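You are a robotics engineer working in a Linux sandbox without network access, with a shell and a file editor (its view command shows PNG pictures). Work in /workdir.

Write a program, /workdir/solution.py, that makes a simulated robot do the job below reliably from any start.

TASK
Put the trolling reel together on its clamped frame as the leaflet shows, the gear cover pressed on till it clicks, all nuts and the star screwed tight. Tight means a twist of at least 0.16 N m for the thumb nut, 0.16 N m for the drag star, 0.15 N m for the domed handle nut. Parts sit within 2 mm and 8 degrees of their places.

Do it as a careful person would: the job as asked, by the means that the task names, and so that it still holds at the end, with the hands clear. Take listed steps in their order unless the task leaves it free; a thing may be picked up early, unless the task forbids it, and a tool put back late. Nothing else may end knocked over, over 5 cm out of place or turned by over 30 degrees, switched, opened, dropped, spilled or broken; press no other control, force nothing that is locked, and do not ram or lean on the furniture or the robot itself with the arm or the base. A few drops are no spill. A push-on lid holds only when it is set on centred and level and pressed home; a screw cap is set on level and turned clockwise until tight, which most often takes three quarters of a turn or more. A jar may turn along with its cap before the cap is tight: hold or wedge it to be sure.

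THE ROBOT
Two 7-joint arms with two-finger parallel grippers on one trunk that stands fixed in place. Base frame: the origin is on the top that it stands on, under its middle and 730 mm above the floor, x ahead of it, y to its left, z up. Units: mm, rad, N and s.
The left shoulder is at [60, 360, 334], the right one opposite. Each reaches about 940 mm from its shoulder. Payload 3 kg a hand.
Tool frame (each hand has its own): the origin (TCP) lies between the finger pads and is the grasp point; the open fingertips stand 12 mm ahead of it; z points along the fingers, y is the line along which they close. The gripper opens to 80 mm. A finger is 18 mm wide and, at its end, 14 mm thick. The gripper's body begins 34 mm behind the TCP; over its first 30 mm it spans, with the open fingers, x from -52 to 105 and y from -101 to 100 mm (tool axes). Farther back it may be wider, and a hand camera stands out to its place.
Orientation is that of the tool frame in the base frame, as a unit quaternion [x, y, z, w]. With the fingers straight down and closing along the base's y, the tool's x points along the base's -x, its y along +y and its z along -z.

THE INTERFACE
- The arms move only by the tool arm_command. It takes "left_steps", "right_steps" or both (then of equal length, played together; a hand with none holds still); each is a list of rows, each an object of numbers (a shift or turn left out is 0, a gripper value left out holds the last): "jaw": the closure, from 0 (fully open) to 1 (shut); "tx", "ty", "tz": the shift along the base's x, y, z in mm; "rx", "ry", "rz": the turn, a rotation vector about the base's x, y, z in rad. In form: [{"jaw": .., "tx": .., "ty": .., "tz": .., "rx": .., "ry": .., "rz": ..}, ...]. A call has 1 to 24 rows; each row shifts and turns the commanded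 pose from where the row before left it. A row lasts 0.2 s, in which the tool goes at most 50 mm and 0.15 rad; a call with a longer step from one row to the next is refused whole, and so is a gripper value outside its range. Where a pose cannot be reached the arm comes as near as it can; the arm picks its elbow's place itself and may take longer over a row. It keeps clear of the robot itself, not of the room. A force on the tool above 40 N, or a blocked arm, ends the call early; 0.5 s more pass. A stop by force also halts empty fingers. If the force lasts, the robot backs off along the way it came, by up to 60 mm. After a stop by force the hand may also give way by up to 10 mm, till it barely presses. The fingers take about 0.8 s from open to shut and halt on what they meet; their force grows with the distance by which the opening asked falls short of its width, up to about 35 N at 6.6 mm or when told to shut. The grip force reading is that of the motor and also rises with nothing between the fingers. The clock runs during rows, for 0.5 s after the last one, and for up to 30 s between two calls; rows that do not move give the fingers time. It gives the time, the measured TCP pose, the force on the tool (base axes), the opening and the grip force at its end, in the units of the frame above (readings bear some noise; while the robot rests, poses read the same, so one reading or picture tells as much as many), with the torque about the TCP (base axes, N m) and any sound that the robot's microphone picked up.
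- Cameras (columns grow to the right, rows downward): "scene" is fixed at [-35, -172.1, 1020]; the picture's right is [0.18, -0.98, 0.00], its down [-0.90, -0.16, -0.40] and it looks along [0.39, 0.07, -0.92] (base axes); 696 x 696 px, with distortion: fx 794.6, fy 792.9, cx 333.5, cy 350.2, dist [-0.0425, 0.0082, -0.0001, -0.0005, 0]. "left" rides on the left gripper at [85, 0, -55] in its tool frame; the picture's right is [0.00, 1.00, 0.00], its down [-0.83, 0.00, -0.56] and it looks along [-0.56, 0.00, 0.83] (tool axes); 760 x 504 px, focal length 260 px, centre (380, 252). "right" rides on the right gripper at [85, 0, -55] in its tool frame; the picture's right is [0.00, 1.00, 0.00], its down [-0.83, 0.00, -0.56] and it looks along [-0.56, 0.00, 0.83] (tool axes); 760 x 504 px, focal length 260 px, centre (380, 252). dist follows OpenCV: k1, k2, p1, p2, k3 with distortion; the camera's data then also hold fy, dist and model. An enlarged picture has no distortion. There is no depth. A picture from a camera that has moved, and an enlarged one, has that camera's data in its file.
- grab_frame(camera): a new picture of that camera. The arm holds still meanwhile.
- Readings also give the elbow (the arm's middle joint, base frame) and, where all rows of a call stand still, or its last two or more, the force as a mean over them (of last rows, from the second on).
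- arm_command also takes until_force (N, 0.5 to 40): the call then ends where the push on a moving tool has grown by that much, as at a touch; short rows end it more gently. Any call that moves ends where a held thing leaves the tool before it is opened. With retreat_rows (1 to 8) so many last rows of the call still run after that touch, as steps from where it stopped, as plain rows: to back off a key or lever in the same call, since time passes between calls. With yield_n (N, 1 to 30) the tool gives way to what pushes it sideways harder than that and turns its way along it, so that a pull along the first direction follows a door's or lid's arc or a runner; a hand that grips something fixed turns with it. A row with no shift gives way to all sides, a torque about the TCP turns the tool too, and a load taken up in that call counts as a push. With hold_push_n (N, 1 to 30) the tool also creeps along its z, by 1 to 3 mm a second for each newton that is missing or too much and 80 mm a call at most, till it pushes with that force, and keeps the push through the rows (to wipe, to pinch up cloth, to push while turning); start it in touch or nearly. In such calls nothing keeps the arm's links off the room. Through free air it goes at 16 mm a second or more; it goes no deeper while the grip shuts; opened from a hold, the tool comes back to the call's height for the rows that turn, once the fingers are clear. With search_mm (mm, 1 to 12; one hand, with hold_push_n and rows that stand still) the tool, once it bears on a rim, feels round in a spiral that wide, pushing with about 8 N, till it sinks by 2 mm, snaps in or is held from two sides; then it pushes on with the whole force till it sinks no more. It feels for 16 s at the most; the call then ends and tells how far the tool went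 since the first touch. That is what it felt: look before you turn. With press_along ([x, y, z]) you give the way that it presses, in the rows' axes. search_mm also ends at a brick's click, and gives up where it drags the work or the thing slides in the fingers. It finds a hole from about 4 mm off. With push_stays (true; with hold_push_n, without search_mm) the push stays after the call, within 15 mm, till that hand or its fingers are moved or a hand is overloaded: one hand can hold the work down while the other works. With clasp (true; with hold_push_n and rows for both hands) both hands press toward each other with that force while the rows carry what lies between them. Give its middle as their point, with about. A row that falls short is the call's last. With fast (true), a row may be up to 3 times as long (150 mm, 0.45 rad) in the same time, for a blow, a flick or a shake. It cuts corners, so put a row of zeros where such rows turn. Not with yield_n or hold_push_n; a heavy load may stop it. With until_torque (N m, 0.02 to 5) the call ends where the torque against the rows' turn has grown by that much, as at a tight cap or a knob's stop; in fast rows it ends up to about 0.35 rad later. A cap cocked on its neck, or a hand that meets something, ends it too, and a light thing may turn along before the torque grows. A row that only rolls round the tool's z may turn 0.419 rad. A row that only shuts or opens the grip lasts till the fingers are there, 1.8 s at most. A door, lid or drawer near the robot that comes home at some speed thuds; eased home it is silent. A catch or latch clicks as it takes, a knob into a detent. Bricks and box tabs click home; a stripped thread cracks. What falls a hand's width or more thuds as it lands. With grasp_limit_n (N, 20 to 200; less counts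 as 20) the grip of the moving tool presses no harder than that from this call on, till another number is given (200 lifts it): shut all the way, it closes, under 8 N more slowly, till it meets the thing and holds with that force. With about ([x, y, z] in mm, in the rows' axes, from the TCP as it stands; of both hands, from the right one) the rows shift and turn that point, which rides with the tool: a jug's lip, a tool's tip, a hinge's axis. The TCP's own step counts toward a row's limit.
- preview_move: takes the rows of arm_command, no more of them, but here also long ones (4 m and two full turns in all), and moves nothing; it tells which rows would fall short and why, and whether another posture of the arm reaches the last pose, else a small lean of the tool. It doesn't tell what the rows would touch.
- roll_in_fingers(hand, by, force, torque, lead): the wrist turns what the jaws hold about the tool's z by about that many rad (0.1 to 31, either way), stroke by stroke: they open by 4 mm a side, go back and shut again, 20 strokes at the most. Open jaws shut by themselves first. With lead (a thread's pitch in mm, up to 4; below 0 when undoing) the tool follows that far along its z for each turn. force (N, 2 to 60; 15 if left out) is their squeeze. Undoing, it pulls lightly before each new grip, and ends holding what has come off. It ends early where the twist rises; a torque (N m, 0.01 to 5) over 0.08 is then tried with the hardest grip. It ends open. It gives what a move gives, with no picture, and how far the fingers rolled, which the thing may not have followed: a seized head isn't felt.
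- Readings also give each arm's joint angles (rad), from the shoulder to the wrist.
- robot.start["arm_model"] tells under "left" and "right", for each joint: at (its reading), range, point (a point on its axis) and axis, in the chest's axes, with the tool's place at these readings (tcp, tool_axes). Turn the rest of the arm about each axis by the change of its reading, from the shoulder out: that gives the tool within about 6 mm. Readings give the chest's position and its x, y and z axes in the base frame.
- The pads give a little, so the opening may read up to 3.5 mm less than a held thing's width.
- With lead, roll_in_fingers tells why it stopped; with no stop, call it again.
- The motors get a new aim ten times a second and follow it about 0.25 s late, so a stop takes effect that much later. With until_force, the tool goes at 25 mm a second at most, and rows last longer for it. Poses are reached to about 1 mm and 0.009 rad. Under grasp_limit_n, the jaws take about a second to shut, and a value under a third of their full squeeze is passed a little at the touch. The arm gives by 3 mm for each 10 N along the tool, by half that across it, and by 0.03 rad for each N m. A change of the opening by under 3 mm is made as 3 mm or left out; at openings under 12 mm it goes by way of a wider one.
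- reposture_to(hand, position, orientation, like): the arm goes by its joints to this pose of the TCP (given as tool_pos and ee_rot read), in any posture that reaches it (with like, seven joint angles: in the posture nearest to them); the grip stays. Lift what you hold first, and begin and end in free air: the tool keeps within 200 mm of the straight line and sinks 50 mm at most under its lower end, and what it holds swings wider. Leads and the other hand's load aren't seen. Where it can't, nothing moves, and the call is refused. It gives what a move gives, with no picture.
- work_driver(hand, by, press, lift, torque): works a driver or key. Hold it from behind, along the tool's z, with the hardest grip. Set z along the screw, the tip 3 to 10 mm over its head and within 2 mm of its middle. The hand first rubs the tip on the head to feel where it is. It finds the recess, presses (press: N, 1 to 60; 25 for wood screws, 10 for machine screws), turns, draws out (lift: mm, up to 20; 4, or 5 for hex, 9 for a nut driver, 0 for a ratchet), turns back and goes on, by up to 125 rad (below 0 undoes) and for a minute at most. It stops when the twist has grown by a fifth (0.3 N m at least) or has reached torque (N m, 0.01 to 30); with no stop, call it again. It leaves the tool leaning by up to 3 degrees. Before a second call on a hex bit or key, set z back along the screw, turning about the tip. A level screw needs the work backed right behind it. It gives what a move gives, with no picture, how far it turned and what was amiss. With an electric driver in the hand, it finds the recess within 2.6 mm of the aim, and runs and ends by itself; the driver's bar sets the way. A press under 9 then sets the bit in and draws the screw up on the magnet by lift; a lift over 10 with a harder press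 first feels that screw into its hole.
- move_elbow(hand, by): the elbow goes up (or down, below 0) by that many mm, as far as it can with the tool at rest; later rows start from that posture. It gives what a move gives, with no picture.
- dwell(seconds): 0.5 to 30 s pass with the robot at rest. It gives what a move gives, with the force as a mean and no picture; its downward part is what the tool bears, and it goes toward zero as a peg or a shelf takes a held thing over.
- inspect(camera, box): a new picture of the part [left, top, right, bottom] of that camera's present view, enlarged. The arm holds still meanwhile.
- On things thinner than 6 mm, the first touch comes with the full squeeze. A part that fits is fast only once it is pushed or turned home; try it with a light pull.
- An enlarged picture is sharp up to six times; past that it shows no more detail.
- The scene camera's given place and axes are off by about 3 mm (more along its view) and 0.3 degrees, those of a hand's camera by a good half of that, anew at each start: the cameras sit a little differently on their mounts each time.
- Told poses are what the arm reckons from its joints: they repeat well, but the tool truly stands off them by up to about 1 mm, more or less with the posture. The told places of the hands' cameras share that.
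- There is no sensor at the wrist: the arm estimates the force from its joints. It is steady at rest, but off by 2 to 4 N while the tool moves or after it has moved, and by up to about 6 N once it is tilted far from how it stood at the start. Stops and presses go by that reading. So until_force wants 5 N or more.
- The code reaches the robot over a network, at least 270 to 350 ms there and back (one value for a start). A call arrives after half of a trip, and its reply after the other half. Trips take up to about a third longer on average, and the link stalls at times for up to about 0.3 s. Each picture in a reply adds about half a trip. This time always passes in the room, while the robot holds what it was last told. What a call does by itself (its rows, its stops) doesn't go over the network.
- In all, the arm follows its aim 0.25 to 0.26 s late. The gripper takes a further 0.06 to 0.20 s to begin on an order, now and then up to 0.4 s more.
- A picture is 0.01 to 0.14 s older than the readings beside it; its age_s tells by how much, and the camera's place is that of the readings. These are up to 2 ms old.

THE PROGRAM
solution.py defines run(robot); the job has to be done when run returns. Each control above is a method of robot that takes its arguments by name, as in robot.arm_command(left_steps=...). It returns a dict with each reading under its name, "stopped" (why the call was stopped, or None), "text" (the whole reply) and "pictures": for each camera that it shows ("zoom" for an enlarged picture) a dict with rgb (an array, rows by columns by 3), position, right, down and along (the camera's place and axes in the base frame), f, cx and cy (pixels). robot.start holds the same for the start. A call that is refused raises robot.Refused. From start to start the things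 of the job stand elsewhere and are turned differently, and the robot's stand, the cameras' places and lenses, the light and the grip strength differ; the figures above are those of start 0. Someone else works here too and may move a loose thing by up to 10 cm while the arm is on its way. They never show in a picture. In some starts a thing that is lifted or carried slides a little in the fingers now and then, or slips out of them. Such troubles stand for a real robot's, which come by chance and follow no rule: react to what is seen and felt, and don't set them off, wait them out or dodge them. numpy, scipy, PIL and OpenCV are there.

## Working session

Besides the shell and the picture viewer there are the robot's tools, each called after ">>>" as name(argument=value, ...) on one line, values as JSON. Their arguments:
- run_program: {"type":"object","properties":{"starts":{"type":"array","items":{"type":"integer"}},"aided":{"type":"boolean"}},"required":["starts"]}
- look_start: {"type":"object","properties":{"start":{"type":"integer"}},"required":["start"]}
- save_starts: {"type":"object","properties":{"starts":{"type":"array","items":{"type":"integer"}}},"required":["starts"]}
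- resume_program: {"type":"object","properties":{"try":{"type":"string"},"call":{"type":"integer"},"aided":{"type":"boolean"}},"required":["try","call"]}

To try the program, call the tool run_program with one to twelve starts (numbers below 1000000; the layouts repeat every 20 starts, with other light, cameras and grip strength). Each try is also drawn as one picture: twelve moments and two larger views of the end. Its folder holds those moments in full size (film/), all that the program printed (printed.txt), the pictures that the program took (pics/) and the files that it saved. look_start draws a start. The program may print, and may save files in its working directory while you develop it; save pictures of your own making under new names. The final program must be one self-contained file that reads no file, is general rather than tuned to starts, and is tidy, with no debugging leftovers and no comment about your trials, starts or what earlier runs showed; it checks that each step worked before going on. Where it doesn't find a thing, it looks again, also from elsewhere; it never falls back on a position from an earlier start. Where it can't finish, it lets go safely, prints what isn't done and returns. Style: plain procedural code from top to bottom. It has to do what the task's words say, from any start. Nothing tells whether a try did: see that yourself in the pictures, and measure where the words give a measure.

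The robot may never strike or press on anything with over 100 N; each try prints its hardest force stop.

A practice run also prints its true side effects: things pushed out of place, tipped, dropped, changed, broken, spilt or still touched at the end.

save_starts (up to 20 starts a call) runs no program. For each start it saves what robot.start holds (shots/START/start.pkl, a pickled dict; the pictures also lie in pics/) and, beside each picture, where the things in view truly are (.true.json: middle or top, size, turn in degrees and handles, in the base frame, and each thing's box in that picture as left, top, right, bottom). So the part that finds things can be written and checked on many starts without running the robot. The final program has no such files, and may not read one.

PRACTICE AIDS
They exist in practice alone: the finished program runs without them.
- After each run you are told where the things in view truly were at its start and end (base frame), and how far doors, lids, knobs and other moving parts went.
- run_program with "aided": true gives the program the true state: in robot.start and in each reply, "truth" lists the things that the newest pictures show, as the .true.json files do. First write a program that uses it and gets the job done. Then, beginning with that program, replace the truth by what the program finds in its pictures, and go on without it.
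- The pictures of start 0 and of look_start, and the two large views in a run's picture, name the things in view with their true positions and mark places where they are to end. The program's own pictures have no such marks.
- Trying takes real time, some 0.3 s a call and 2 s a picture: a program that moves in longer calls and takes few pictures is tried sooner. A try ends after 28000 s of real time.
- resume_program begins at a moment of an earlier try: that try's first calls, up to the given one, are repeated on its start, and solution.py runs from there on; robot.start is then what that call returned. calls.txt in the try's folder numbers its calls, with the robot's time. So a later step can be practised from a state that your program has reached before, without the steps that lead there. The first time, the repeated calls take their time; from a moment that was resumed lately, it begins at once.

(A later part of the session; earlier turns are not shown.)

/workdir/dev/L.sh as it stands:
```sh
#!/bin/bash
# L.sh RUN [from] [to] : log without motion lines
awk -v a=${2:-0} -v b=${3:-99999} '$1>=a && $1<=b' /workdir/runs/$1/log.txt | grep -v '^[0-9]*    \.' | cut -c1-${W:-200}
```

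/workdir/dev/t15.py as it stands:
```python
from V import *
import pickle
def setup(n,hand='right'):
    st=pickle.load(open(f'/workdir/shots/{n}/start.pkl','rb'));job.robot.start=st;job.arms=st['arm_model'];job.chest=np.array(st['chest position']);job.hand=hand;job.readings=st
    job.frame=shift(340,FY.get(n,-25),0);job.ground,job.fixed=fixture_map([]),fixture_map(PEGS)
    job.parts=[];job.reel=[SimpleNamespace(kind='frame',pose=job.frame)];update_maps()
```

```bash
cd /workdir; W=230 dev/L.sh 028_start66 | head -70
```

```text
24 find_frame [ 337.4 -424.    -0. ] y0.3 t0.0[0.47, 0.34, 0.23, 0.26, 0.2] cpu3.4
56   PREVIEW l [ 324.1 -386.3  140. ] y139.5 t0.0 left hand would fall short: row 2, 3, 4 (row 2: the arm would meet the other arm; short by 28.0 mm and 0.035 rad; no clear posture reaches the last pose from here; it does with the
56   PREVIEW l [ 324.1 -386.3  140. ] y139.5 t0.0 left hand would fall short: row 2, 3, 4 (row 2: the arm would meet the other arm; short by 28.0 mm and 0.035 rad; no clear posture reaches the last pose from here; it does with the
56   PREVIEW l [ 324.1 -386.3  140. ] y139.5 t0.0 left hand would fall short: row 2, 3, 4 (row 2: the arm would meet the other arm; short by 28.0 mm and 0.035 rad; no clear posture reaches the last pose from here; it does with the
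56   PREVIEW l [ 324.1 -386.3  140. ] y139.5 t0.0 left hand would fall short: row 2, 3, 4 (row 2: the arm would meet the other arm; short by 28.0 mm and 0.035 rad; no clear posture reaches the last pose from here; it does with the
56   PREVIEW l [ 324.1 -386.3  140. ] y139.5 t0.0 left hand would fall short: row 2, 3, 4 (row 2: the arm would meet the other arm; short by 27.0 mm and 0.035 rad; no clear posture reaches the last pose from here; it does with the
56   PREVIEW l [ 324.1 -386.3  140. ] y139.5 t0.0 left hand would fall short: row 2, 3 (row 2: the arm would meet the other arm; short by 24.0 mm and 0.035 rad; no clear posture reaches the last pose from here; it does with the to
56   PREVIEW l [ 324.1 -386.3  140. ] y139.5 t0.0 left hand would fall short: row 2, 3, 5 (row 2: the arm would meet the other arm; short by 21.0 mm and 0.035 rad; no clear posture reaches the last pose from here; it does with the
56   PREVIEW l [ 324.1 -386.3  140. ] y139.5 t0.0 left hand would fall short: row 3 (row 3: the arm would meet the other arm; short by 102.0 mm and 0.0 rad; no clear posture reaches the last pose from here; it does with the tool t
56   PREVIEW l [ 324.1 -386.3  140. ] y139.5 t0.0 left hand would fall short: row 3 (row 3: the arm would meet the other arm; short by 60.0 mm and 0.0 rad; no clear posture reaches the last pose from here; it does with the tool tu
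56   PREVIEW l [ 324.1 -386.3  140. ] y139.5 t0.0 left hand would fall short: row 3 (row 3: the arm would meet the other arm; short by 55.0 mm and 0.0 rad; no clear posture reaches the last pose from here; it does with the tool tu
56   PREVIEW l [ 324.1 -386.3  140. ] y139.5 t0.0 left hand would fall short: row 2, 3, 4 (row 2: the arm would meet the other arm; short by 28.0 mm and 0.035 rad; no clear posture reaches the last pose from here; it does with the
56   PREVIEW l [ 324.1 -386.3  140. ] y139.5 t0.0 left hand would fall short: row 2, 3, 4 (row 2: the arm would meet the other arm; short by 28.0 mm and 0.035 rad; no clear posture reaches the last pose from here; it does with the
56   PREVIEW l [ 324.1 -386.3  140. ] y139.5 t0.0 left hand would fall short: row 2, 3, 4 (row 2: the arm would meet the other arm; short by 28.0 mm and 0.035 rad; no clear posture reaches the last pose from here; it does with the
56   PREVIEW l [ 324.1 -386.3  140. ] y139.5 t0.0 left hand would fall short: row 2, 3, 4 (row 2: the arm would meet the other arm; short by 28.0 mm and 0.035 rad; no clear posture reaches the last pose from here; it does with the
56   PREVIEW l [ 324.1 -386.3  140. ] y139.5 t0.0 left hand would fall short: row 2, 3, 4 (row 2: the arm would meet the other arm; short by 27.0 mm and 0.035 rad; no clear posture reaches the last pose from here; it does with the
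56   PREVIEW l [ 324.1 -386.3  140. ] y139.5 t0.0 left hand would fall short: row 2, 3 (row 2: the arm would meet the other arm; short by 24.0 mm and 0.035 rad; no clear posture reaches the last pose from here; it does with the to
56   PREVIEW l [ 324.1 -386.3  140. ] y139.5 t0.0 left hand would fall short: row 2, 3, 5 (row 2: the arm would meet the other arm; short by 21.0 mm and 0.035 rad; no clear posture reaches the last pose from here; it does with the
56   PREVIEW l [ 324.1 -386.3  140. ] y139.5 t0.0 left hand would fall short: row 3 (row 3: the arm would meet the other arm; short by 102.0 mm and 0.0 rad; no clear posture reaches the last pose from here; it does with the tool t
56   PREVIEW l [ 324.1 -386.3  140. ] y139.5 t0.0 left hand would fall short: row 3 (row 3: the arm would meet the other arm; short by 60.0 mm and 0.0 rad; no clear posture reaches the last pose from here; it does with the tool tu
56   PREVIEW l [ 324.1 -386.3  140. ] y139.5 t0.0 left hand would fall short: row 3 (row 3: the arm would meet the other arm; short by 55.0 mm and 0.0 rad; no clear posture reaches the last pose from here; it does with the tool tu
56   PREVIEW l [ 304.1 -329.7  140. ] y139.5 t0.0 left hand would fall short: row 5 (row 5: the arm would meet the other arm; short by 80.0 mm and 0.0 rad; another posture of the arm reaches the last pose)
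75   PREVIEW l [ 324.1 -386.3  140. ] y-130.5 t0.0 left hand would fall short: row 9, 10, 11, 12, 13 (row 9: the arm would meet the other arm; short by 5.0 mm and 0.122 rad; no clear posture reaches the last pose from here; it doe
75   PREVIEW l [ 324.1 -386.3  140. ] y-130.5 t0.0 left hand would fall short: row 11, 12, 13, 14 (row 11: the arm would meet the other arm; short by 4.0 mm and 0.122 rad; no clear posture reaches the last pose from here; it does 
75   PREVIEW l [ 324.1 -386.3  140. ] y-130.5 t0.0 left hand would fall short: row 14 (row 14: the arm would meet the other arm; short by 68.0 mm and 0.0 rad; no clear posture reaches the last pose from here; it does with the tool
75   PREVIEW l [ 324.1 -386.3  140. ] y-130.5 t0.0 left hand would fall short: row 14 (row 14: the arm would meet the other arm; short by 101.0 mm and 0.0 rad; no clear posture reaches the last pose from here; it does with the too
75   PREVIEW l [ 324.1 -386.3  140. ] y-130.5 t0.0 left hand would fall short: row 14 (row 14: the arm would meet the other arm; short by 100.0 mm and 0.0 rad; no clear posture reaches the last pose from here; it does with the too
75   PREVIEW l [ 324.1 -386.3  140. ] y-130.5 t0.0 left hand would fall short: row 14 (row 14: the arm would meet the other arm; short by 55.0 mm and 0.0 rad; no clear posture reaches the last pose from here; it does with the tool
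75   PREVIEW l [ 324.1 -386.3  140. ] y-130.5 t0.0 left hand would fall short: row 9, 10, 11, 12, 13 (row 9: the arm would meet the other arm; short by 5.0 mm and 0.122 rad; no clear posture reaches the last pose from here; it doe
75   PREVIEW l [ 324.1 -386.3  140. ] y-130.5 t0.0 left hand would fall short: row 11, 12, 13, 14 (row 11: the arm would meet the other arm; short by 4.0 mm and 0.122 rad; no clear posture reaches the last pose from here; it does 
75   PREVIEW l [ 324.1 -386.3  140. ] y-130.5 t0.0 left hand would fall short: row 14 (row 14: the arm would meet the other arm; short by 68.0 mm and 0.0 rad; no clear posture reaches the last pose from here; it does with the tool
75   PREVIEW l [ 324.1 -386.3  140. ] y-130.5 t0.0 left hand would fall short: row 14 (row 14: the arm would meet the other arm; short by 101.0 mm and 0.0 rad; no clear posture reaches the last pose from here; it does with the too
75   PREVIEW l [ 324.1 -386.3  140. ] y-130.5 t0.0 left hand would fall short: row 14 (row 14: the arm would meet the other arm; short by 100.0 mm and 0.0 rad; no clear posture reaches the last pose from here; it does with the too
75   PREVIEW l [ 324.1 -386.3  140. ] y-130.5 t0.0 left hand would fall short: row 14 (row 14: the arm would meet the other arm; short by 55.0 mm and 0.0 rad; no clear posture reaches the last pose from here; it does with the tool
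88   PREVIEW l [ 324.1 -386.3  140. ] y-40.5 t0.0 left hand would fall short: row 9, 10, 11, 12, 13 (row 9: the arm would meet the other arm; short by 5.0 mm and 0.14 rad; no clear posture reaches the last pose from here; it does 
88   PREVIEW l [ 324.1 -386.3  140. ] y-40.5 t0.0 left hand would fall short: row 11, 12, 13, 14 (row 11: the arm would meet the other arm; short by 4.0 mm and 0.122 rad; no clear posture reaches the last pose from here; it does w
88   PREVIEW l [ 324.1 -386.3  140. ] y-40.5 t0.0 left hand would fall short: row 14 (row 14: the arm would meet the other arm; short by 104.0 mm and 0.0 rad; no clear posture reaches the last pose from here; it does with the tool
88   PREVIEW l [ 324.1 -386.3  140. ] y-40.5 t0.0 left hand would fall short: row 14 (row 14: the arm would meet the other arm; short by 55.0 mm and 0.0 rad; no clear posture reaches the last pose from here; it does with the tool 
88   PREVIEW l [ 324.1 -386.3  140. ] y-40.5 t0.0 left hand would fall short: row 9, 10, 11, 12, 13 (row 9: the arm would meet the other arm; short by 5.0 mm and 0.14 rad; no clear posture reaches the last pose from here; it does 
88   PREVIEW l [ 324.1 -386.3  140. ] y-40.5 t0.0 left hand would fall short: row 11, 12, 13, 14 (row 11: the arm would meet the other arm; short by 4.0 mm and 0.122 rad; no clear posture reaches the last pose from here; it does w
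88   PREVIEW l [ 324.1 -386.3  140. ] y-40.5 t0.0 left hand would fall short: row 14 (row 14: the arm would meet the other arm; short by 100.0 mm and 0.0 rad; no clear posture reaches the last pose from here; it does with the tool
88   PREVIEW l [ 324.1 -386.3  140. ] y-40.5 t0.0 left hand would fall short: row 14 (row 14: the arm would meet the other arm; short by 55.0 mm and 0.0 rad; no clear posture reaches the last pose from here; it does with the tool 
100 calibrate left [ 339.7 -425.2    0. ] y0.1 t0.0 mount[-1.2 -0.4  3.1] s0.90 cpu10.3
141 calibrate right [ 338.8 -424.5   -0. ] y-0.7 t0.0 mount[3.7 2.4 0.9] s0.91 cpu2.0
182 survey sleeve(149,-639)0.90 spool(449,-731)0.58 handle(229,-770)0.54 head(444,-565)0.51 cover(105,-529)0.55 thumb(495,-166)0.67 black(350,-300)0.53 domed(207,-441)0.54 pillar(416,-300)0.42 star(329,-660)0.41 pinion(232,-493)0.
182   TRUTH  cpu21.4
182 == STEP 0 foot call 126
182 plan_for foot right yaw90 pitch58 open44 cost37.5 spot[ 258.4 -688.1    8. ] cpu33.6
227 examine foot [ 197.  -374.3   -0.7] y-79.8 t0.3 up1.0 {'foot': 0.6} o1  cpu3.5
227 plan_for foot NONE cpu2.8
227 plan_for domed nut NONE cpu4.8
246 examine domed nut [ 206.7 -442.7   -2. ] y3.1 t0.0 up1.0 {'domed nut': 0.73, 'thumb nut': 0.63, 'pinion': 0.55, 'sleeve': 0.54} o2  cpu6.3
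246 plan_for domed nut NONE cpu4.3
246 plan_for thumb nut left yaw255 pitch-10 open36 cost13.4 spot[ 171.4 -202.5    0. ] cpu7.7
284   PREVIEW l [ 218.8 -311.2   89.5] y-150.0 t15.0 left hand would fall short: row 1, 2, 3, 4, 5, 6, 7, 8, 9, 10, 11, 12, 13, 14, 15 (row 1: the arm would meet the other arm; short by 136.0 mm and 0.0 rad; another posture of the
297 examine thumb nut [ 236.7 -298.     7.4] y-0.1 t0.0 up1.0 {'thumb nut': 0.77, 'pinion': 0.5, 'sleeve': 0.53, 'domed nut': 0.71} o3  cpu9.9
297 plan_for thumb nut left yaw210 pitch-10 open36 cost9.7 spot[ 171.4 -202.5    0. ] cpu7.6
322 take thumb nut hover0.85 all0.77 d[ 0.   0.  -0.1] w21.0/21.4 cpu0.3
328 has_slid thumb nut False d[ 0.3 -0.3 -0.5] r[-0.  0.  0.] tight0.78 loose0.82 d[ 0.6 -0.5 -0.7] r[ 0.   0.2 -0. ] o4 cpu0.5
338 set_aside thumb nut [ 171.  -202.3   -0.1] y-14.9 t0.0 cpu0.9
338 make_room foot cpu42.1
338 plan_for foot NONE cpu2.7
372 examine foot [ 196.6 -374.3   -0.9] y-79.9 t0.3 up1.0 {'foot': 0.61} o5  cpu3.4
372 plan_for foot NONE cpu2.0
372 plan_for domed nut NONE cpu4.4
389 examine domed nut [ 206.4 -442.4   -1.7] y6.4 t0.0 up1.0 {'domed nut': 0.7, 'thumb nut': 0.59, 'pinion': 0.55, 'sleeve': 0.57} o6  cpu6.5
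389 plan_for domed nut NONE cpu4.3
389 plan_for pinion right yaw240 pitch52 open30 cost27.1 spot[ 337.  -584.5    8. ] cpu6.6
412 examine pinion [ 232.3 -491.6   -0.8] y5.0 t0.1 up1.0 {'pinion': 1.0, 'thumb nut': 0.55, 'sleeve': 0.63, 'domed nut': 0.46} o7  cpu8.1
412 plan_for pinion right yaw225 pitch48 open30 cost23.4 spot[ 337.  -584.5    8. ] cpu7.0
```

```bash
cd /workdir; W=200 dev/L.sh 028_start70 | grep -n -E "STEP|SETBACK|PREVIEW|screw|plan_for|set_aside|make_room" | head -100
```

```text
2:60   PREVIEW l [ 328.  -389.8  140. ] y139.7 t0.0 left hand would fall short: row 2, 3 (row 2: the arm would meet the other arm; short by 29.0 mm and 0.035 rad; no clear posture reaches the last pose 
3:60   PREVIEW l [ 328.  -389.8  140. ] y139.7 t0.0 left hand would fall short: row 2, 3 (row 2: the arm would meet the other arm; short by 29.0 mm and 0.035 rad; no clear posture reaches the last pose 
4:60   PREVIEW l [ 328.  -389.8  140. ] y139.7 t0.0 left hand would fall short: row 2, 3 (row 2: the arm would meet the other arm; short by 29.0 mm and 0.035 rad; no clear posture reaches the last pose 
5:60   PREVIEW l [ 328.  -389.8  140. ] y139.7 t0.0 left hand would fall short: row 2, 3 (row 2: the arm would meet the other arm; short by 29.0 mm and 0.035 rad; no clear posture reaches the last pose 
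6:60   PREVIEW l [ 328.  -389.8  140. ] y139.7 t0.0 left hand would fall short: row 2, 3 (row 2: the arm would meet the other arm; short by 27.0 mm and 0.035 rad; no clear posture reaches the last pose 
7:60   PREVIEW l [ 328.  -389.8  140. ] y139.7 t0.0 left hand would fall short: row 2, 3 (row 2: the arm would meet the other arm; short by 24.0 mm and 0.035 rad; no clear posture reaches the last pose 
8:60   PREVIEW l [ 328.  -389.8  140. ] y139.7 t0.0 left hand would fall short: row 2, 4 (row 2: the arm would meet the other arm; short by 14.0 mm and 0.017 rad; no clear posture reaches the last pose 
9:60   PREVIEW l [ 328.  -389.8  140. ] y139.7 t0.0 left hand would fall short: row 3 (row 3: the arm would meet the other arm; short by 75.0 mm and 0.0 rad; no clear posture reaches the last pose from 
10:60   PREVIEW l [ 328.  -389.8  140. ] y139.7 t0.0 left hand would fall short: row 3 (row 3: the arm would meet the other arm; short by 73.0 mm and 0.0 rad; no clear posture reaches the last pose from 
11:60   PREVIEW l [ 328.  -389.8  140. ] y139.7 t0.0 left hand would fall short: row 3 (row 3: the arm would meet the other arm; short by 72.0 mm and 0.0 rad; no clear posture reaches the last pose from 
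12:60   PREVIEW l [ 328.  -389.8  140. ] y139.7 t0.0 left hand would fall short: row 2, 3 (row 2: the arm would meet the other arm; short by 29.0 mm and 0.035 rad; no clear posture reaches the last pose 
13:60   PREVIEW l [ 328.  -389.8  140. ] y139.7 t0.0 left hand would fall short: row 2, 3 (row 2: the arm would meet the other arm; short by 29.0 mm and 0.035 rad; no clear posture reaches the last pose 
14:60   PREVIEW l [ 328.  -389.8  140. ] y139.7 t0.0 left hand would fall short: row 2, 3 (row 2: the arm would meet the other arm; short by 29.0 mm and 0.035 rad; no clear posture reaches the last pose 
15:60   PREVIEW l [ 328.  -389.8  140. ] y139.7 t0.0 left hand would fall short: row 2, 3 (row 2: the arm would meet the other arm; short by 29.0 mm and 0.035 rad; no clear posture reaches the last pose 
16:60   PREVIEW l [ 328.  -389.8  140. ] y139.7 t0.0 left hand would fall short: row 2, 3 (row 2: the arm would meet the other arm; short by 27.0 mm and 0.035 rad; no clear posture reaches the last pose 
17:60   PREVIEW l [ 328.  -389.8  140. ] y139.7 t0.0 left hand would fall short: row 2, 3 (row 2: the arm would meet the other arm; short by 24.0 mm and 0.035 rad; no clear posture reaches the last pose 
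18:60   PREVIEW l [ 328.  -389.8  140. ] y139.7 t0.0 left hand would fall short: row 2, 4 (row 2: the arm would meet the other arm; short by 14.0 mm and 0.017 rad; no clear posture reaches the last pose 
19:60   PREVIEW l [ 328.  -389.8  140. ] y139.7 t0.0 left hand would fall short: row 3 (row 3: the arm would meet the other arm; short by 75.0 mm and 0.0 rad; no clear posture reaches the last pose from 
20:60   PREVIEW l [ 328.  -389.8  140. ] y139.7 t0.0 left hand would fall short: row 3 (row 3: the arm would meet the other arm; short by 73.0 mm and 0.0 rad; no clear posture reaches the last pose from 
21:60   PREVIEW l [ 328.  -389.8  140. ] y139.7 t0.0 left hand would fall short: row 3 (row 3: the arm would meet the other arm; short by 72.0 mm and 0.0 rad; no clear posture reaches the last pose from 
22:60   PREVIEW l [ 328.  -389.8  140. ] y179.7 t0.0 left hand would fall short: row 2, 3, 4, 5, 6 (row 2: the arm would meet the other arm; short by 14.0 mm and 0.035 rad; no clear posture reaches the l
23:60   PREVIEW l [ 328.  -389.8  140. ] y179.7 t0.0 left hand would fall short: row 2, 3, 4, 5, 6 (row 2: the arm would meet the other arm; short by 14.0 mm and 0.035 rad; no clear posture reaches the l
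24:60   PREVIEW l [ 328.  -389.8  140. ] y179.7 t0.0 left hand would fall short: row 2, 3, 4, 5, 6 (row 2: the arm would meet the other arm; short by 14.0 mm and 0.035 rad; no clear posture reaches the l
25:60   PREVIEW l [ 328.  -389.8  140. ] y179.7 t0.0 left hand would fall short: row 2, 3, 4, 5, 6 (row 2: the arm would meet the other arm; short by 14.0 mm and 0.035 rad; no clear posture reaches the l
26:60   PREVIEW l [ 328.  -389.8  140. ] y179.7 t0.0 left hand would fall short: row 2, 3, 4, 5, 6 (row 2: the arm would meet the other arm; short by 13.0 mm and 0.035 rad; no clear posture reaches the l
27:60   PREVIEW l [ 328.  -389.8  140. ] y179.7 t0.0 left hand would fall short: row 2, 3, 4, 5, 9 (row 2: the arm would meet the other arm; short by 8.0 mm and 0.035 rad; no clear posture reaches the la
28:60   PREVIEW l [ 328.  -389.8  140. ] y179.7 t0.0 left hand would fall short: row 3, 4, 5, 6, 7, 9 (row 3: the arm would meet the other arm; short by 9.0 mm and 0.105 rad; no clear posture reaches the
29:60   PREVIEW l [ 328.  -389.8  140. ] y179.7 t0.0 left hand would fall short: row 8 (row 8: the arm would meet the other arm; short by 78.0 mm and 0.0 rad; no clear posture reaches the last pose from 
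30:60   PREVIEW l [ 328.  -389.8  140. ] y179.7 t0.0 left hand would fall short: row 8 (row 8: the arm would meet the other arm; short by 76.0 mm and 0.0 rad; no clear posture reaches the last pose from 
31:60   PREVIEW l [ 328.  -389.8  140. ] y179.7 t0.0 left hand would fall short: row 8 (row 8: the arm would meet the other arm; short by 74.0 mm and 0.0 rad; no clear posture reaches the last pose from 
32:60   PREVIEW l [ 328.  -389.8  140. ] y179.7 t0.0 left hand would fall short: row 2, 3, 4, 5, 6 (row 2: the arm would meet the other arm; short by 14.0 mm and 0.035 rad; no clear posture reaches the l
33:60   PREVIEW l [ 328.  -389.8  140. ] y179.7 t0.0 left hand would fall short: row 2, 3, 4, 5, 6 (row 2: the arm would meet the other arm; short by 14.0 mm and 0.035 rad; no clear posture reaches the l
34:60   PREVIEW l [ 328.  -389.8  140. ] y179.7 t0.0 left hand would fall short: row 2, 3, 4, 5, 6 (row 2: the arm would meet the other arm; short by 14.0 mm and 0.035 rad; no clear posture reaches the l
35:60   PREVIEW l [ 328.  -389.8  140. ] y179.7 t0.0 left hand would fall short: row 2, 3, 4, 5, 6 (row 2: the arm would meet the other arm; short by 14.0 mm and 0.035 rad; no clear posture reaches the l
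36:60   PREVIEW l [ 328.  -389.8  140. ] y179.7 t0.0 left hand would fall short: row 2, 3, 4, 5, 6 (row 2: the arm would meet the other arm; short by 13.0 mm and 0.035 rad; no clear posture reaches the l
37:60   PREVIEW l [ 328.  -389.8  140. ] y179.7 t0.0 left hand would fall short: row 2, 3, 4, 5, 9 (row 2: the arm would meet the other arm; short by 8.0 mm and 0.035 rad; no clear posture reaches the la
38:60   PREVIEW l [ 328.  -389.8  140. ] y179.7 t0.0 left hand would fall short: row 3, 4, 5, 6, 7, 9 (row 3: the arm would meet the other arm; short by 9.0 mm and 0.105 rad; no clear posture reaches the
39:60   PREVIEW l [ 328.  -389.8  140. ] y179.7 t0.0 left hand would fall short: row 8 (row 8: the arm would meet the other arm; short by 78.0 mm and 0.0 rad; no clear posture reaches the last pose from 
40:60   PREVIEW l [ 328.  -389.8  140. ] y179.7 t0.0 left hand would fall short: row 8 (row 8: the arm would meet the other arm; short by 76.0 mm and 0.0 rad; no clear posture reaches the last pose from 
41:60   PREVIEW l [ 328.  -389.8  140. ] y179.7 t0.0 left hand would fall short: row 8 (row 8: the arm would meet the other arm; short by 74.0 mm and 0.0 rad; no clear posture reaches the last pose from 
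42:60   PREVIEW l [ 328.  -389.8  140. ] y99.7 t0.0 left hand would fall short: row 2, 3, 4, 5, 6, 7 (row 2: the arm would meet the other arm; short by 12.0 mm and 0.07 rad; no clear posture reaches the 
43:60   PREVIEW l [ 328.  -389.8  140. ] y99.7 t0.0 left hand would fall short: row 2, 3, 4, 5, 6, 7 (row 2: the arm would meet the other arm; short by 12.0 mm and 0.07 rad; no clear posture reaches the 
44:60   PREVIEW l [ 328.  -389.8  140. ] y99.7 t0.0 left hand would fall short: row 2, 3, 4, 5, 6, 7 (row 2: the arm would meet the other arm; short by 12.0 mm and 0.07 rad; no clear posture reaches the 
45:60   PREVIEW l [ 328.  -389.8  140. ] y99.7 t0.0 left hand would fall short: row 2, 3, 4, 5, 6, 7 (row 2: the arm would meet the other arm; short by 12.0 mm and 0.07 rad; no clear posture reaches the 
46:60   PREVIEW l [ 328.  -389.8  140. ] y99.7 t0.0 left hand would fall short: row 2, 3, 4, 5, 6, 7 (row 2: the arm would meet the other arm; short by 10.0 mm and 0.07 rad; no clear posture reaches the 
47:60   PREVIEW l [ 328.  -389.8  140. ] y99.7 t0.0 left hand would fall short: row 2, 3, 4, 5 (row 2: the arm would meet the other arm; short by 8.0 mm and 0.07 rad; no clear posture reaches the last po
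48:60   PREVIEW l [ 328.  -389.8  140. ] y99.7 t0.0 left hand would fall short: row 3, 4, 5, 6, 7, 9 (row 3: the arm would meet the other arm; short by 9.0 mm and 0.14 rad; no clear posture reaches the l
49:60   PREVIEW l [ 328.  -389.8  140. ] y99.7 t0.0 left hand would fall short: row 8 (row 8: the arm would meet the other arm; short by 70.0 mm and 0.0 rad; no clear posture reaches the last pose from h
50:60   PREVIEW l [ 328.  -389.8  140. ] y99.7 t0.0 left hand would fall short: row 8 (row 8: the arm would meet the other arm; short by 70.0 mm and 0.0 rad; no clear posture reaches the last pose from h
51:60   PREVIEW l [ 328.  -389.8  140. ] y99.7 t0.0 left hand would fall short: row 8 (row 8: the arm would meet the other arm; short by 69.0 mm and 0.0 rad; no clear posture reaches the last pose from h
52:60   PREVIEW l [ 328.  -389.8  140. ] y99.7 t0.0 left hand would fall short: row 2, 3, 4, 5, 6, 7 (row 2: the arm would meet the other arm; short by 12.0 mm and 0.07 rad; no clear posture reaches the 
53:60   PREVIEW l [ 328.  -389.8  140. ] y99.7 t0.0 left hand would fall short: row 2, 3, 4, 5, 6, 7 (row 2: the arm would meet the other arm; short by 12.0 mm and 0.07 rad; no clear posture reaches the 
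54:60   PREVIEW l [ 328.  -389.8  140. ] y99.7 t0.0 left hand would fall short: row 2, 3, 4, 5, 6, 7 (row 2: the arm would meet the other arm; short by 12.0 mm and 0.07 rad; no clear posture reaches the 
55:60   PREVIEW l [ 328.  -389.8  140. ] y99.7 t0.0 left hand would fall short: row 2, 3, 4, 5, 6, 7 (row 2: the arm would meet the other arm; short by 12.0 mm and 0.07 rad; no clear posture reaches the 
56:60   PREVIEW l [ 328.  -389.8  140. ] y99.7 t0.0 left hand would fall short: row 2, 3, 4, 5, 6, 7 (row 2: the arm would meet the other arm; short by 10.0 mm and 0.07 rad; no clear posture reaches the 
57:60   PREVIEW l [ 328.  -389.8  140. ] y99.7 t0.0 left hand would fall short: row 2, 3, 4, 5 (row 2: the arm would meet the other arm; short by 8.0 mm and 0.07 rad; no clear posture reaches the last po
58:60   PREVIEW l [ 328.  -389.8  140. ] y99.7 t0.0 left hand would fall short: row 3, 4, 5, 6, 7, 9 (row 3: the arm would meet the other arm; short by 9.0 mm and 0.14 rad; no clear posture reaches the l
59:60   PREVIEW l [ 328.  -389.8  140. ] y99.7 t0.0 left hand would fall short: row 8 (row 8: the arm would meet the other arm; short by 70.0 mm and 0.0 rad; no clear posture reaches the last pose from h
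60:60   PREVIEW l [ 328.  -389.8  140. ] y99.7 t0.0 left hand would fall short: row 8 (row 8: the arm would meet the other arm; short by 70.0 mm and 0.0 rad; no clear posture reaches the last pose from h
61:60   PREVIEW l [ 328.  -389.8  140. ] y99.7 t0.0 left hand would fall short: row 8 (row 8: the arm would meet the other arm; short by 69.0 mm and 0.0 rad; no clear posture reaches the last pose from h
62:95   PREVIEW l [ 328.  -389.8  140. ] y-130.3 t0.0 left hand would fall short: row 14, 15 (row 14: the arm would meet the other arm; short by 3.0 mm and 0.052 rad; no clear posture reaches the last po
63:95   PREVIEW l [ 328.  -389.8  140. ] y-130.3 t0.0 left hand would fall short: row 14, 15 (row 14: the arm would meet the other arm; short by 3.0 mm and 0.052 rad; no clear posture reaches the last po
64:95   PREVIEW l [ 328.  -389.8  140. ] y-130.3 t0.0 left hand would fall short: row 14, 15 (row 14: the arm would meet the other arm; short by 3.0 mm and 0.052 rad; no clear posture reaches the last po
65:95   PREVIEW l [ 328.  -389.8  140. ] y-130.3 t0.0 left hand would fall short: row 14, 15 (row 14: the arm would meet the other arm; short by 3.0 mm and 0.052 rad; no clear posture reaches the last po
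66:95   PREVIEW l [ 328.  -389.8  140. ] y-130.3 t0.0 left hand would fall short: row 9, 10, 11, 12, 13 (row 9: the arm would meet the other arm; short by 3.0 mm and 0.07 rad; no clear posture reaches th
67:95   PREVIEW l [ 328.  -389.8  140. ] y-130.3 t0.0 left hand would fall short: row 11, 12, 13, 14 (row 11: the arm would meet the other arm; short by 2.0 mm and 0.07 rad; no clear posture reaches the 
68:95   PREVIEW l [ 328.  -389.8  140. ] y-130.3 t0.0 left hand would fall short: row 14 (row 14: the arm would meet the other arm; short by 79.0 mm and 0.0 rad; no clear posture reaches the last pose fr
69:95   PREVIEW l [ 328.  -389.8  140. ] y-130.3 t0.0 left hand would fall short: row 14 (row 14: the arm would meet the other arm; short by 59.0 mm and 0.0 rad; no clear posture reaches the last pose fr
70:95   PREVIEW l [ 328.  -389.8  140. ] y-130.3 t0.0 left hand would fall short: row 14 (row 14: the arm would meet the other arm; short by 61.0 mm and 0.0 rad; no clear posture reaches the last pose fr
71:95   PREVIEW l [ 328.  -389.8  140. ] y-130.3 t0.0 left hand would fall short: row 14 (row 14: the arm would meet the other arm; short by 55.0 mm and 0.0 rad; no clear posture reaches the last pose fr
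72:95   PREVIEW l [ 328.  -389.8  140. ] y-130.3 t0.0 left hand would fall short: row 14, 15 (row 14: the arm would meet the other arm; short by 3.0 mm and 0.052 rad; no clear posture reaches the last po
73:95   PREVIEW l [ 328.  -389.8  140. ] y-130.3 t0.0 left hand would fall short: row 14, 15 (row 14: the arm would meet the other arm; short by 3.0 mm and 0.052 rad; no clear posture reaches the last po
74:95   PREVIEW l [ 328.  -389.8  140. ] y-130.3 t0.0 left hand would fall short: row 14, 15 (row 14: the arm would meet the other arm; short by 3.0 mm and 0.052 rad; no clear posture reaches the last po
75:95   PREVIEW l [ 328.  -389.8  140. ] y-130.3 t0.0 left hand would fall short: row 14, 15 (row 14: the arm would meet the other arm; short by 3.0 mm and 0.052 rad; no clear posture reaches the last po
76:95   PREVIEW l [ 328.  -389.8  140. ] y-130.3 t0.0 left hand would fall short: row 9, 10, 11, 12, 13 (row 9: the arm would meet the other arm; short by 3.0 mm and 0.07 rad; no clear posture reaches th
77:95   PREVIEW l [ 328.  -389.8  140. ] y-130.3 t0.0 left hand would fall short: row 11, 12, 13, 14 (row 11: the arm would meet the other arm; short by 2.0 mm and 0.07 rad; no clear posture reaches the 
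78:95   PREVIEW l [ 328.  -389.8  140. ] y-130.3 t0.0 left hand would fall short: row 14 (row 14: the arm would meet the other arm; short by 79.0 mm and 0.0 rad; no clear posture reaches the last pose fr
79:95   PREVIEW l [ 328.  -389.8  140. ] y-130.3 t0.0 left hand would fall short: row 14 (row 14: the arm would meet the other arm; short by 59.0 mm and 0.0 rad; no clear posture reaches the last pose fr
80:95   PREVIEW l [ 328.  -389.8  140. ] y-130.3 t0.0 left hand would fall short: row 14 (row 14: the arm would meet the other arm; short by 61.0 mm and 0.0 rad; no clear posture reaches the last pose fr
81:95   PREVIEW l [ 328.  -389.8  140. ] y-130.3 t0.0 left hand would fall short: row 14 (row 14: the arm would meet the other arm; short by 55.0 mm and 0.0 rad; no clear posture reaches the last pose fr
82:109   PREVIEW l [ 328.  -389.8  140. ] y-40.3 t0.0 left hand would fall short: row 13, 14 (row 13: the arm would meet the other arm; short by 7.0 mm and 0.105 rad; no clear posture reaches the last po
83:109   PREVIEW l [ 328.  -389.8  140. ] y-40.3 t0.0 left hand would fall short: row 13, 14 (row 13: the arm would meet the other arm; short by 7.0 mm and 0.105 rad; no clear posture reaches the last po
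84:109   PREVIEW l [ 328.  -389.8  140. ] y-40.3 t0.0 left hand would fall short: row 13, 14 (row 13: the arm would meet the other arm; short by 7.0 mm and 0.105 rad; no clear posture reaches the last po
85:109   PREVIEW l [ 328.  -389.8  140. ] y-40.3 t0.0 left hand would fall short: row 13, 14 (row 13: the arm would meet the other arm; short by 7.0 mm and 0.105 rad; no clear posture reaches the last po
86:109   PREVIEW l [ 328.  -389.8  140. ] y-40.3 t0.0 left hand would fall short: row 9, 10, 11, 12, 13 (row 9: the arm would meet the other arm; short by 3.0 mm and 0.07 rad; no clear posture reaches th
87:109   PREVIEW l [ 328.  -389.8  140. ] y-40.3 t0.0 left hand would fall short: row 11, 12, 13, 14 (row 11: the arm would meet the other arm; short by 5.0 mm and 0.122 rad; no clear posture reaches the
88:109   PREVIEW l [ 328.  -389.8  140. ] y-40.3 t0.0 left hand would fall short: row 14 (row 14: the arm would meet the other arm; short by 61.0 mm and 0.0 rad; no clear posture reaches the last pose fr
89:109   PREVIEW l [ 328.  -389.8  140. ] y-40.3 t0.0 left hand would fall short: row 14 (row 14: the arm would meet the other arm; short by 55.0 mm and 0.0 rad; no clear posture reaches the last pose fr
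90:109   PREVIEW l [ 328.  -389.8  140. ] y-40.3 t0.0 left hand would fall short: row 13, 14 (row 13: the arm would meet the other arm; short by 7.0 mm and 0.105 rad; no clear posture reaches the last po
91:109   PREVIEW l [ 328.  -389.8  140. ] y-40.3 t0.0 left hand would fall short: row 13, 14 (row 13: the arm would meet the other arm; short by 7.0 mm and 0.105 rad; no clear posture reaches the last po
92:109   PREVIEW l [ 328.  -389.8  140. ] y-40.3 t0.0 left hand would fall short: row 13, 14 (row 13: the arm would meet the other arm; short by 7.0 mm and 0.105 rad; no clear posture reaches the last po
93:109   PREVIEW l [ 328.  -389.8  140. ] y-40.3 t0.0 left hand would fall short: row 13, 14 (row 13: the arm would meet the other arm; short by 7.0 mm and 0.105 rad; no clear posture reaches the last po
94:109   PREVIEW l [ 328.  -389.8  140. ] y-40.3 t0.0 left hand would fall short: row 9, 10, 11, 12, 13 (row 9: the arm would meet the other arm; short by 3.0 mm and 0.07 rad; no clear posture reaches th
95:109   PREVIEW l [ 328.  -389.8  140. ] y-40.3 t0.0 left hand would fall short: row 11, 12, 13, 14 (row 11: the arm would meet the other arm; short by 5.0 mm and 0.122 rad; no clear posture reaches the
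96:109   PREVIEW l [ 328.  -389.8  140. ] y-40.3 t0.0 left hand would fall short: row 14 (row 14: the arm would meet the other arm; short by 61.0 mm and 0.0 rad; no clear posture reaches the last pose fr
97:109   PREVIEW l [ 328.  -389.8  140. ] y-40.3 t0.0 left hand would fall short: row 14 (row 14: the arm would meet the other arm; short by 55.0 mm and 0.0 rad; no clear posture reaches the last pose fr
98:109   PREVIEW l [ 328.  -389.8  140. ] y-80.3 t0.0 left hand would fall short: row 9 (row 9: the arm would meet the other arm; short by 12.0 mm and 0.087 rad; no clear posture reaches the last pose fr
99:109   PREVIEW l [ 328.  -389.8  140. ] y-80.3 t0.0 left hand would fall short: row 9 (row 9: the arm would meet the other arm; short by 12.0 mm and 0.087 rad; no clear posture reaches the last pose fr
100:109   PREVIEW l [ 328.  -389.8  140. ] y-80.3 t0.0 left hand would fall short: row 9 (row 9: the arm would meet the other arm; short by 12.0 mm and 0.087 rad; no clear posture reaches the last pose fr
101:109   PREVIEW l [ 328.  -389.8  140. ] y-80.3 t0.0 left hand would fall short: row 9 (row 9: the arm would meet the other arm; short by 12.0 mm and 0.087 rad; no clear posture reaches the last pose fr
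```

```bash
cd /workdir; cat > dev/L.sh <<'E'
#!/bin/bash
# L.sh RUN [from] [to] : log without motion lines; previews are counted
awk -v a=${2:-0} -v b=${3:-99999} '$1>=a && $1<=b' /workdir/runs/$1/log.txt | grep -v '^[0-9]*    \.' | awk '/PREVIEW/{n++;next}{if(n){printf "(%d prev) ",n;n=0};print}' | sed -e 's/   */ /g' -e 's/\[ /[/g' -e 's/ cpu[0-9.]*$//' -e "s/{'[^}]*}//" | cut -c1-${W:-200}
E
W=130 dev/L.sh 028_start66 412 99999 | grep -v -E "examine|has_slid|take" | head -60; echo; W=150 dev/L.sh 028_start70 | grep -E "STEP|SETBACK|screw|set_aside|make_room" | head -60
```

```text
412 plan_for pinion right yaw225 pitch48 open30 cost23.4 spot[337. -584.5 8. ]
459 set_aside pinion [337. -584.2 7.3] y-15.0 t0.0
459 make_room foot
459 plan_for foot NONE
484 plan_for foot NONE
484 plan_for domed nut NONE
503 plan_for domed nut NONE
503 plan_for steel washer left yaw210 pitch0 open46 cost13.1 spot[291.1 -223.9 8. ]
546 plan_for steel washer left yaw45 pitch0 open46 cost11.7 spot[291.1 -223.9 8. ]
582 set_aside steel washer [291.2 -224.2 7.3] y-44.8 t0.0
582 make_room foot
582 plan_for foot NONE
620 plan_for foot NONE
620 plan_for domed nut NONE
637 plan_for domed nut NONE
637 plan_for black washer NONE
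685 plan_for black washer NONE
685 plan_for thumb nut left yaw195 pitch-10 open36 cost11.9 spot[171.4 -202.5 0. ]
738 plan_for thumb nut left yaw15 pitch10 open36 cost9.9 spot[171.4 -202.5 0. ]
776 set_aside thumb nut [170.7 -202.8 -0.9] y14.9 t0.0
776 make_room foot
776 plan_for foot NONE
815 plan_for foot NONE
815 plan_for domed nut NONE
833 plan_for domed nut NONE
833 plan_for black washer NONE
880 plan_for black washer NONE
880 plan_for thumb nut left yaw165 pitch-10 open36 cost12.2 spot[171.4 -202.5 0. ]
952 plan_for thumb nut left yaw195 pitch-10 open36 cost10.9 spot[171.4 -202.5 0. ]
992 set_aside thumb nut [172.1 -202.7 -0.2] y15.0 t0.0
992 make_room foot
992 plan_for foot NONE
1030 plan_for foot NONE
1030 plan_for domed nut NONE
1049 plan_for domed nut NONE
1049 plan_for black washer NONE
1094 plan_for black washer NONE
1094 plan_for thumb nut left yaw165 pitch-10 open36 cost11.9 spot[171.4 -202.5 0. ]
1155 plan_for thumb nut left yaw195 pitch-10 open36 cost10.9 spot[171.4 -202.5 0. ]
1194 set_aside thumb nut [171.2 -202.9 -0.6] y15.2 t0.0
1194 make_room foot
1194 SETBACK do_step do_step/bring : the foot does not come to lie well
1196 recover lost[]
1196 plan_for foot NONE
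1231 plan_for foot NONE
1231 plan_for domed nut NONE
1249 plan_for domed nut NONE
1249 plan_for black washer NONE
1298 plan_for black washer NONE
1298 plan_for thumb nut left yaw330 pitch20 open36 cost18.7 spot[171.4 -202.5 0. ]
1360 plan_for thumb nut right yaw30 pitch38 open36 cost18.8 spot[371.7 -174.9 0. ]
1405 plan_for thumb nut right yaw30 pitch38 open36 cost17.3 spot[371.7 -174.9 0. ]
1444 SETBACK do_step do_step/bring/make_room/<genexpr>/fetch/set_aside/settle : the hand was stopped: stopped in row 2 (right hand
1462 set_aside thumb nut [392.2 -168.2 9.8] y89.6 t90.0
1464 recover lost[]
1464 plan_for foot NONE
1483 plan_for foot NONE
1483 plan_for domed nut NONE
1500 plan_for domed nut NONE
1500 plan_for black washer NONE

211 == STEP 0 foot call 196
306 set_aside foot [134.1 -753.3 0.5] y164.9 t0.0
378 == STEP 1 pillar call 260
(20 prev) 435 SETBACK do_step do_step/bring/<genexpr>/fetch/put_on/travel/travel/route : there is no clear way for the hand
435 SETBACK set_aside set_aside/travel/travel/route : there is no clear way for the hand
582 == STEP 2 pillar call 360
671 == STEP 3 spool call 400
742 == STEP 4 head plate call 434
825 == STEP 5 thumb nut call 466
(4 prev) 901 SETBACK do_step do_step/tighten/tighten/screw/travel/travel/route : there is no clear way for the hand
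927 SETBACK do_step do_step/check_seat/two_looks/look/travel_to_best/travel/travel : the hand was stopped: stopped in row 1 (left hand): the arm was b
(9 prev) 942 SETBACK do_step do_step/tighten/tighten/screw/travel/travel/route : there is no clear way for the hand
(9 prev) 964 SETBACK do_step do_step/tighten/tighten/screw/travel/travel/route : there is no clear way for the hand
(7 prev) 984 SETBACK do_step do_step/tighten/tighten/screw/travel/travel/route : there is no clear way for the hand
(12 prev) 1005 SETBACK do_step do_step/tighten/tighten/screw/travel/travel/route : there is no clear way for the hand
(12 prev) 1027 SETBACK do_step do_step/tighten/tighten/screw/travel/travel/route : there is no clear way for the hand
1570 SETBACK do_step do_step/tighten/tighten/screw : the fingers do not get round with the thumb nut
(4 prev) 1610 SETBACK do_step do_step/tighten/tighten/screw/travel/travel/route : there is no clear way for the hand
(2 prev) 1638 SETBACK do_step do_step/tighten/tighten/screw/travel/travel/route : there is no clear way for the hand
1712 SETBACK do_step do_step/tighten/tighten/screw : the fingers do not get round with the thumb nut
1810 SETBACK do_step do_step/tighten/tighten/screw : the fingers do not get round with the thumb nut
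```

>>> look_start(start=6)

```text
clock: 0.0
left_tool_pos: [563.7, -59.2, 324.9]
left_ee_rot: [0.0, 1.0, 0.0, 0.0]
left_ft_force: [0.0, 0.0, 0.0]
left_torque: [0.0, 0.0, 0.0]
left_grip_width: 79.9
left_grip_force: 0.1
left_joint angles: [0.637, 0.335, 0.065, 1.637, -0.023, 1.171, 0.709]
left_elbow: [203.1, 247.9, 606.1]
right_tool_pos: [68.7, -779.5, 325.0]
right_ee_rot: [-0.002, 1.0, 0.0, 0.0]
right_ft_force: [0.0, 0.0, 0.0]
right_torque: [0.0, 0.0, 0.0]
right_grip_width: 79.9
right_grip_force: 0.0
right_joint angles: [-1.527, -0.38, -0.023, 2.489, -0.01, 1.031, -1.545]
right_elbow: [56.0, -320.1, 657.8]
chest position: [0.0, -0.0, 333.9]
chest axes: [[1.0, 0.0, 0.0], [0.0, 1.0, 0.0], [0.0, 0.0, 1.0]]
pictures: runs/029_start6/pics/000_scene.png, runs/029_start6/pics/000_right.png, runs/029_start6/pics/000_left.png
```

View /workdir/runs/029_start6/pics/000_scene.png

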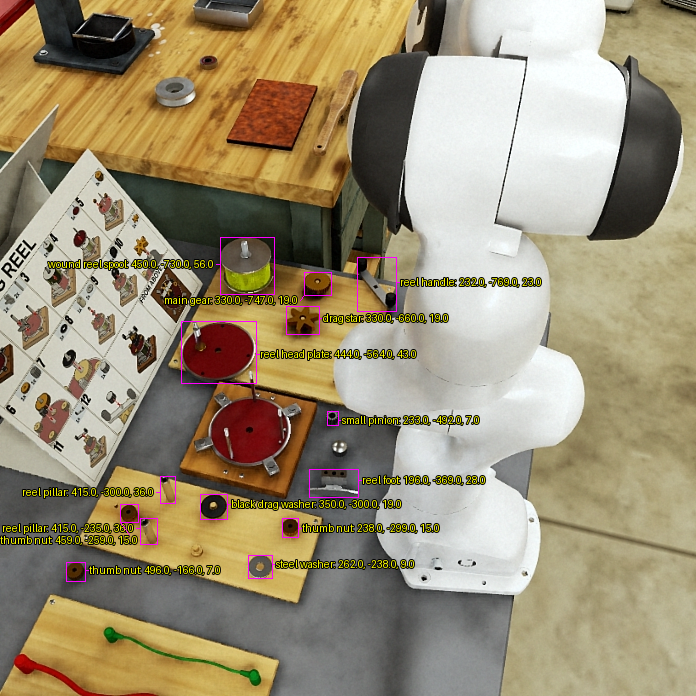

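```bash
cd /workdir; cat dev/t16.py; cat dev/t23.py
```

```text
from t15 import *
import pickle
fits=[r for f in glob.glob('/tmp/cl?.pkl') for r in pickle.load(open(f,'rb'))]
def parts_of(n):
    P=true_parts(n)
    for p in P:
        if p.tilt>3 or p.kind in('cover','star'):
            r=[r for r in fits if r['n']==n and r['kind']==p.kind and norm(r['c']-p.centre)<2]
            if r:
                q=r[0]['pose'];p.pose=shift(*(p.centre-placed(q,SHAPES[p.kind].middle)))@q
    return P

def sequence(n,verbose=False):
    setup(n,'right');job.parts=parts_of(n);job.failures=[];out=[];T=time.time()
    steps=job.steps=leaflet_steps()
    for step in steps:
        if step.kind=='head plate':
            for p in job.parts:
                if p.kind!='head plate' and norm(p.pose[:2,3]-job.frame[:2,3])<220 and shut_in(p):
                    w=plan_for(p,[s for s in steps if s.kind==p.kind][0],True)
                    out.append(f"EARLY {p.kind}({p.centre[0]:.0f},{p.centre[1]:.0f}) "+(f"{w.hand[0]}{w.pitch}>({w.spot[0,3]:.0f},{w.spot[1,3]:.0f});" if w else 'NONE;'))
                    if w: p.pose=at_rest(p.kind,w.spot)
        cand=[p for p in job.parts if p.kind==step.kind]
        if cand:
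            p=cand[0];s=''
            for k in range(3):
                w=plan_for(p,step,False)
                if w is None: s+=' NONE';break
                job.hand=w.hand;s+=f" {w.hand[0]}{w.pitch}/{w.cost:.0f}"
                if w.spot is None: break
                s+=f">({w.spot[0,3]:.0f},{w.spot[1,3]:.0f})";p.pose=at_rest(p.kind,w.spot)
            if verbose or not((s[2]=='0' or s[2:4]=='10' or s[2:5]=='-10') and '>' not in s and w.cost<11): out.append(f"{p.kind}({p.centre[0]:.0f},{p.centre[1]:.0f}){'T' if p.tilt>3 else ''}:{s};")
            job.parts=[q for q in job.parts if q is not p]
        step.part=SimpleNamespace(kind=step.kind,pose=step.seat)
        if step.thread:
            update_maps();k=by_hands(strokes,step,62 if step.kind=='star' else 29)
            if not k: out.append('NOSTROKE '+step.kind)
            elif k[0].pitch or k[0].sweep<1.8: out.append(f"stroke {k[0].hand[0]} {k[0].pitch/DEG:.0f} {k[0].sweep/DEG:.0f};")
            if k: job.hand=k[0].hand
            step.part.pose=shift(z=-step.thread[1])@step.seat
        job.reel.append(step.part)
    print(n,'%.0fs'%(time.time()-T),' '.join(out),flush=True)
if __name__=='__main__':
    for n in map(int,sys.argv[1:]): sequence(n)
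from t16 import *
import collections
def why(n,kind,near,upto=None):
    setup(n,'right');job.parts=parts_of(n);steps=leaflet_steps()
    for s in steps[:upto or 0]:
        job.reel.append(SimpleNamespace(kind=s.kind,pose=s.seat))
    p=min([q for q in job.parts if q.kind==kind],key=lambda q:norm(q.centre[:2]-near))
    job.parts=[q for q in job.parts if q is p or q.kind not in [s.kind for s in steps[:upto or 0]]]
    update_maps(without=p);G=grips_on(p);print(n,kind,p.centre,'axis',p.pose[:3,2],'x',p.pose[:3,0],len(G),'grips; near:',[(q.kind,q.centre[:2]) for q in job.parts if q is not p and norm(q.centre-p.centre)<130])
    for job.hand in HANDS:
        c=collections.defaultdict(list)
        for w in G:
            P=np.array([w.end@w.grip,w.over]);J,R=postures(P)
            op=(w.width,min(80,w.width+7));f=np.vstack([box_skin(*b,4) for b in finger_boxes(op,3.5)])
            r='reach' if not R.all() else 'arm' if not arm_clear(P,J).all() else 'fing' if headroom(job.maps[2],P,f).min()<-.6 else 'hand' if headroom(job.maps[2],P,HAND_POINTS).min()<2 else 'OK'
            c[r].append((int(w.pitch),int(yaw_of(w.over)/DEG)))
        print(' ',job.hand,{k:(len(v),sorted(set(a for a,b in v)) if k!='OK' else v[:12]) for k,v in c.items()})
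    return p,G
if __name__=='__main__':
    why(0,'thumb nut',(86,41),5);why(6,'foot',(196,-369));why(11,'foot',(484,237))
```

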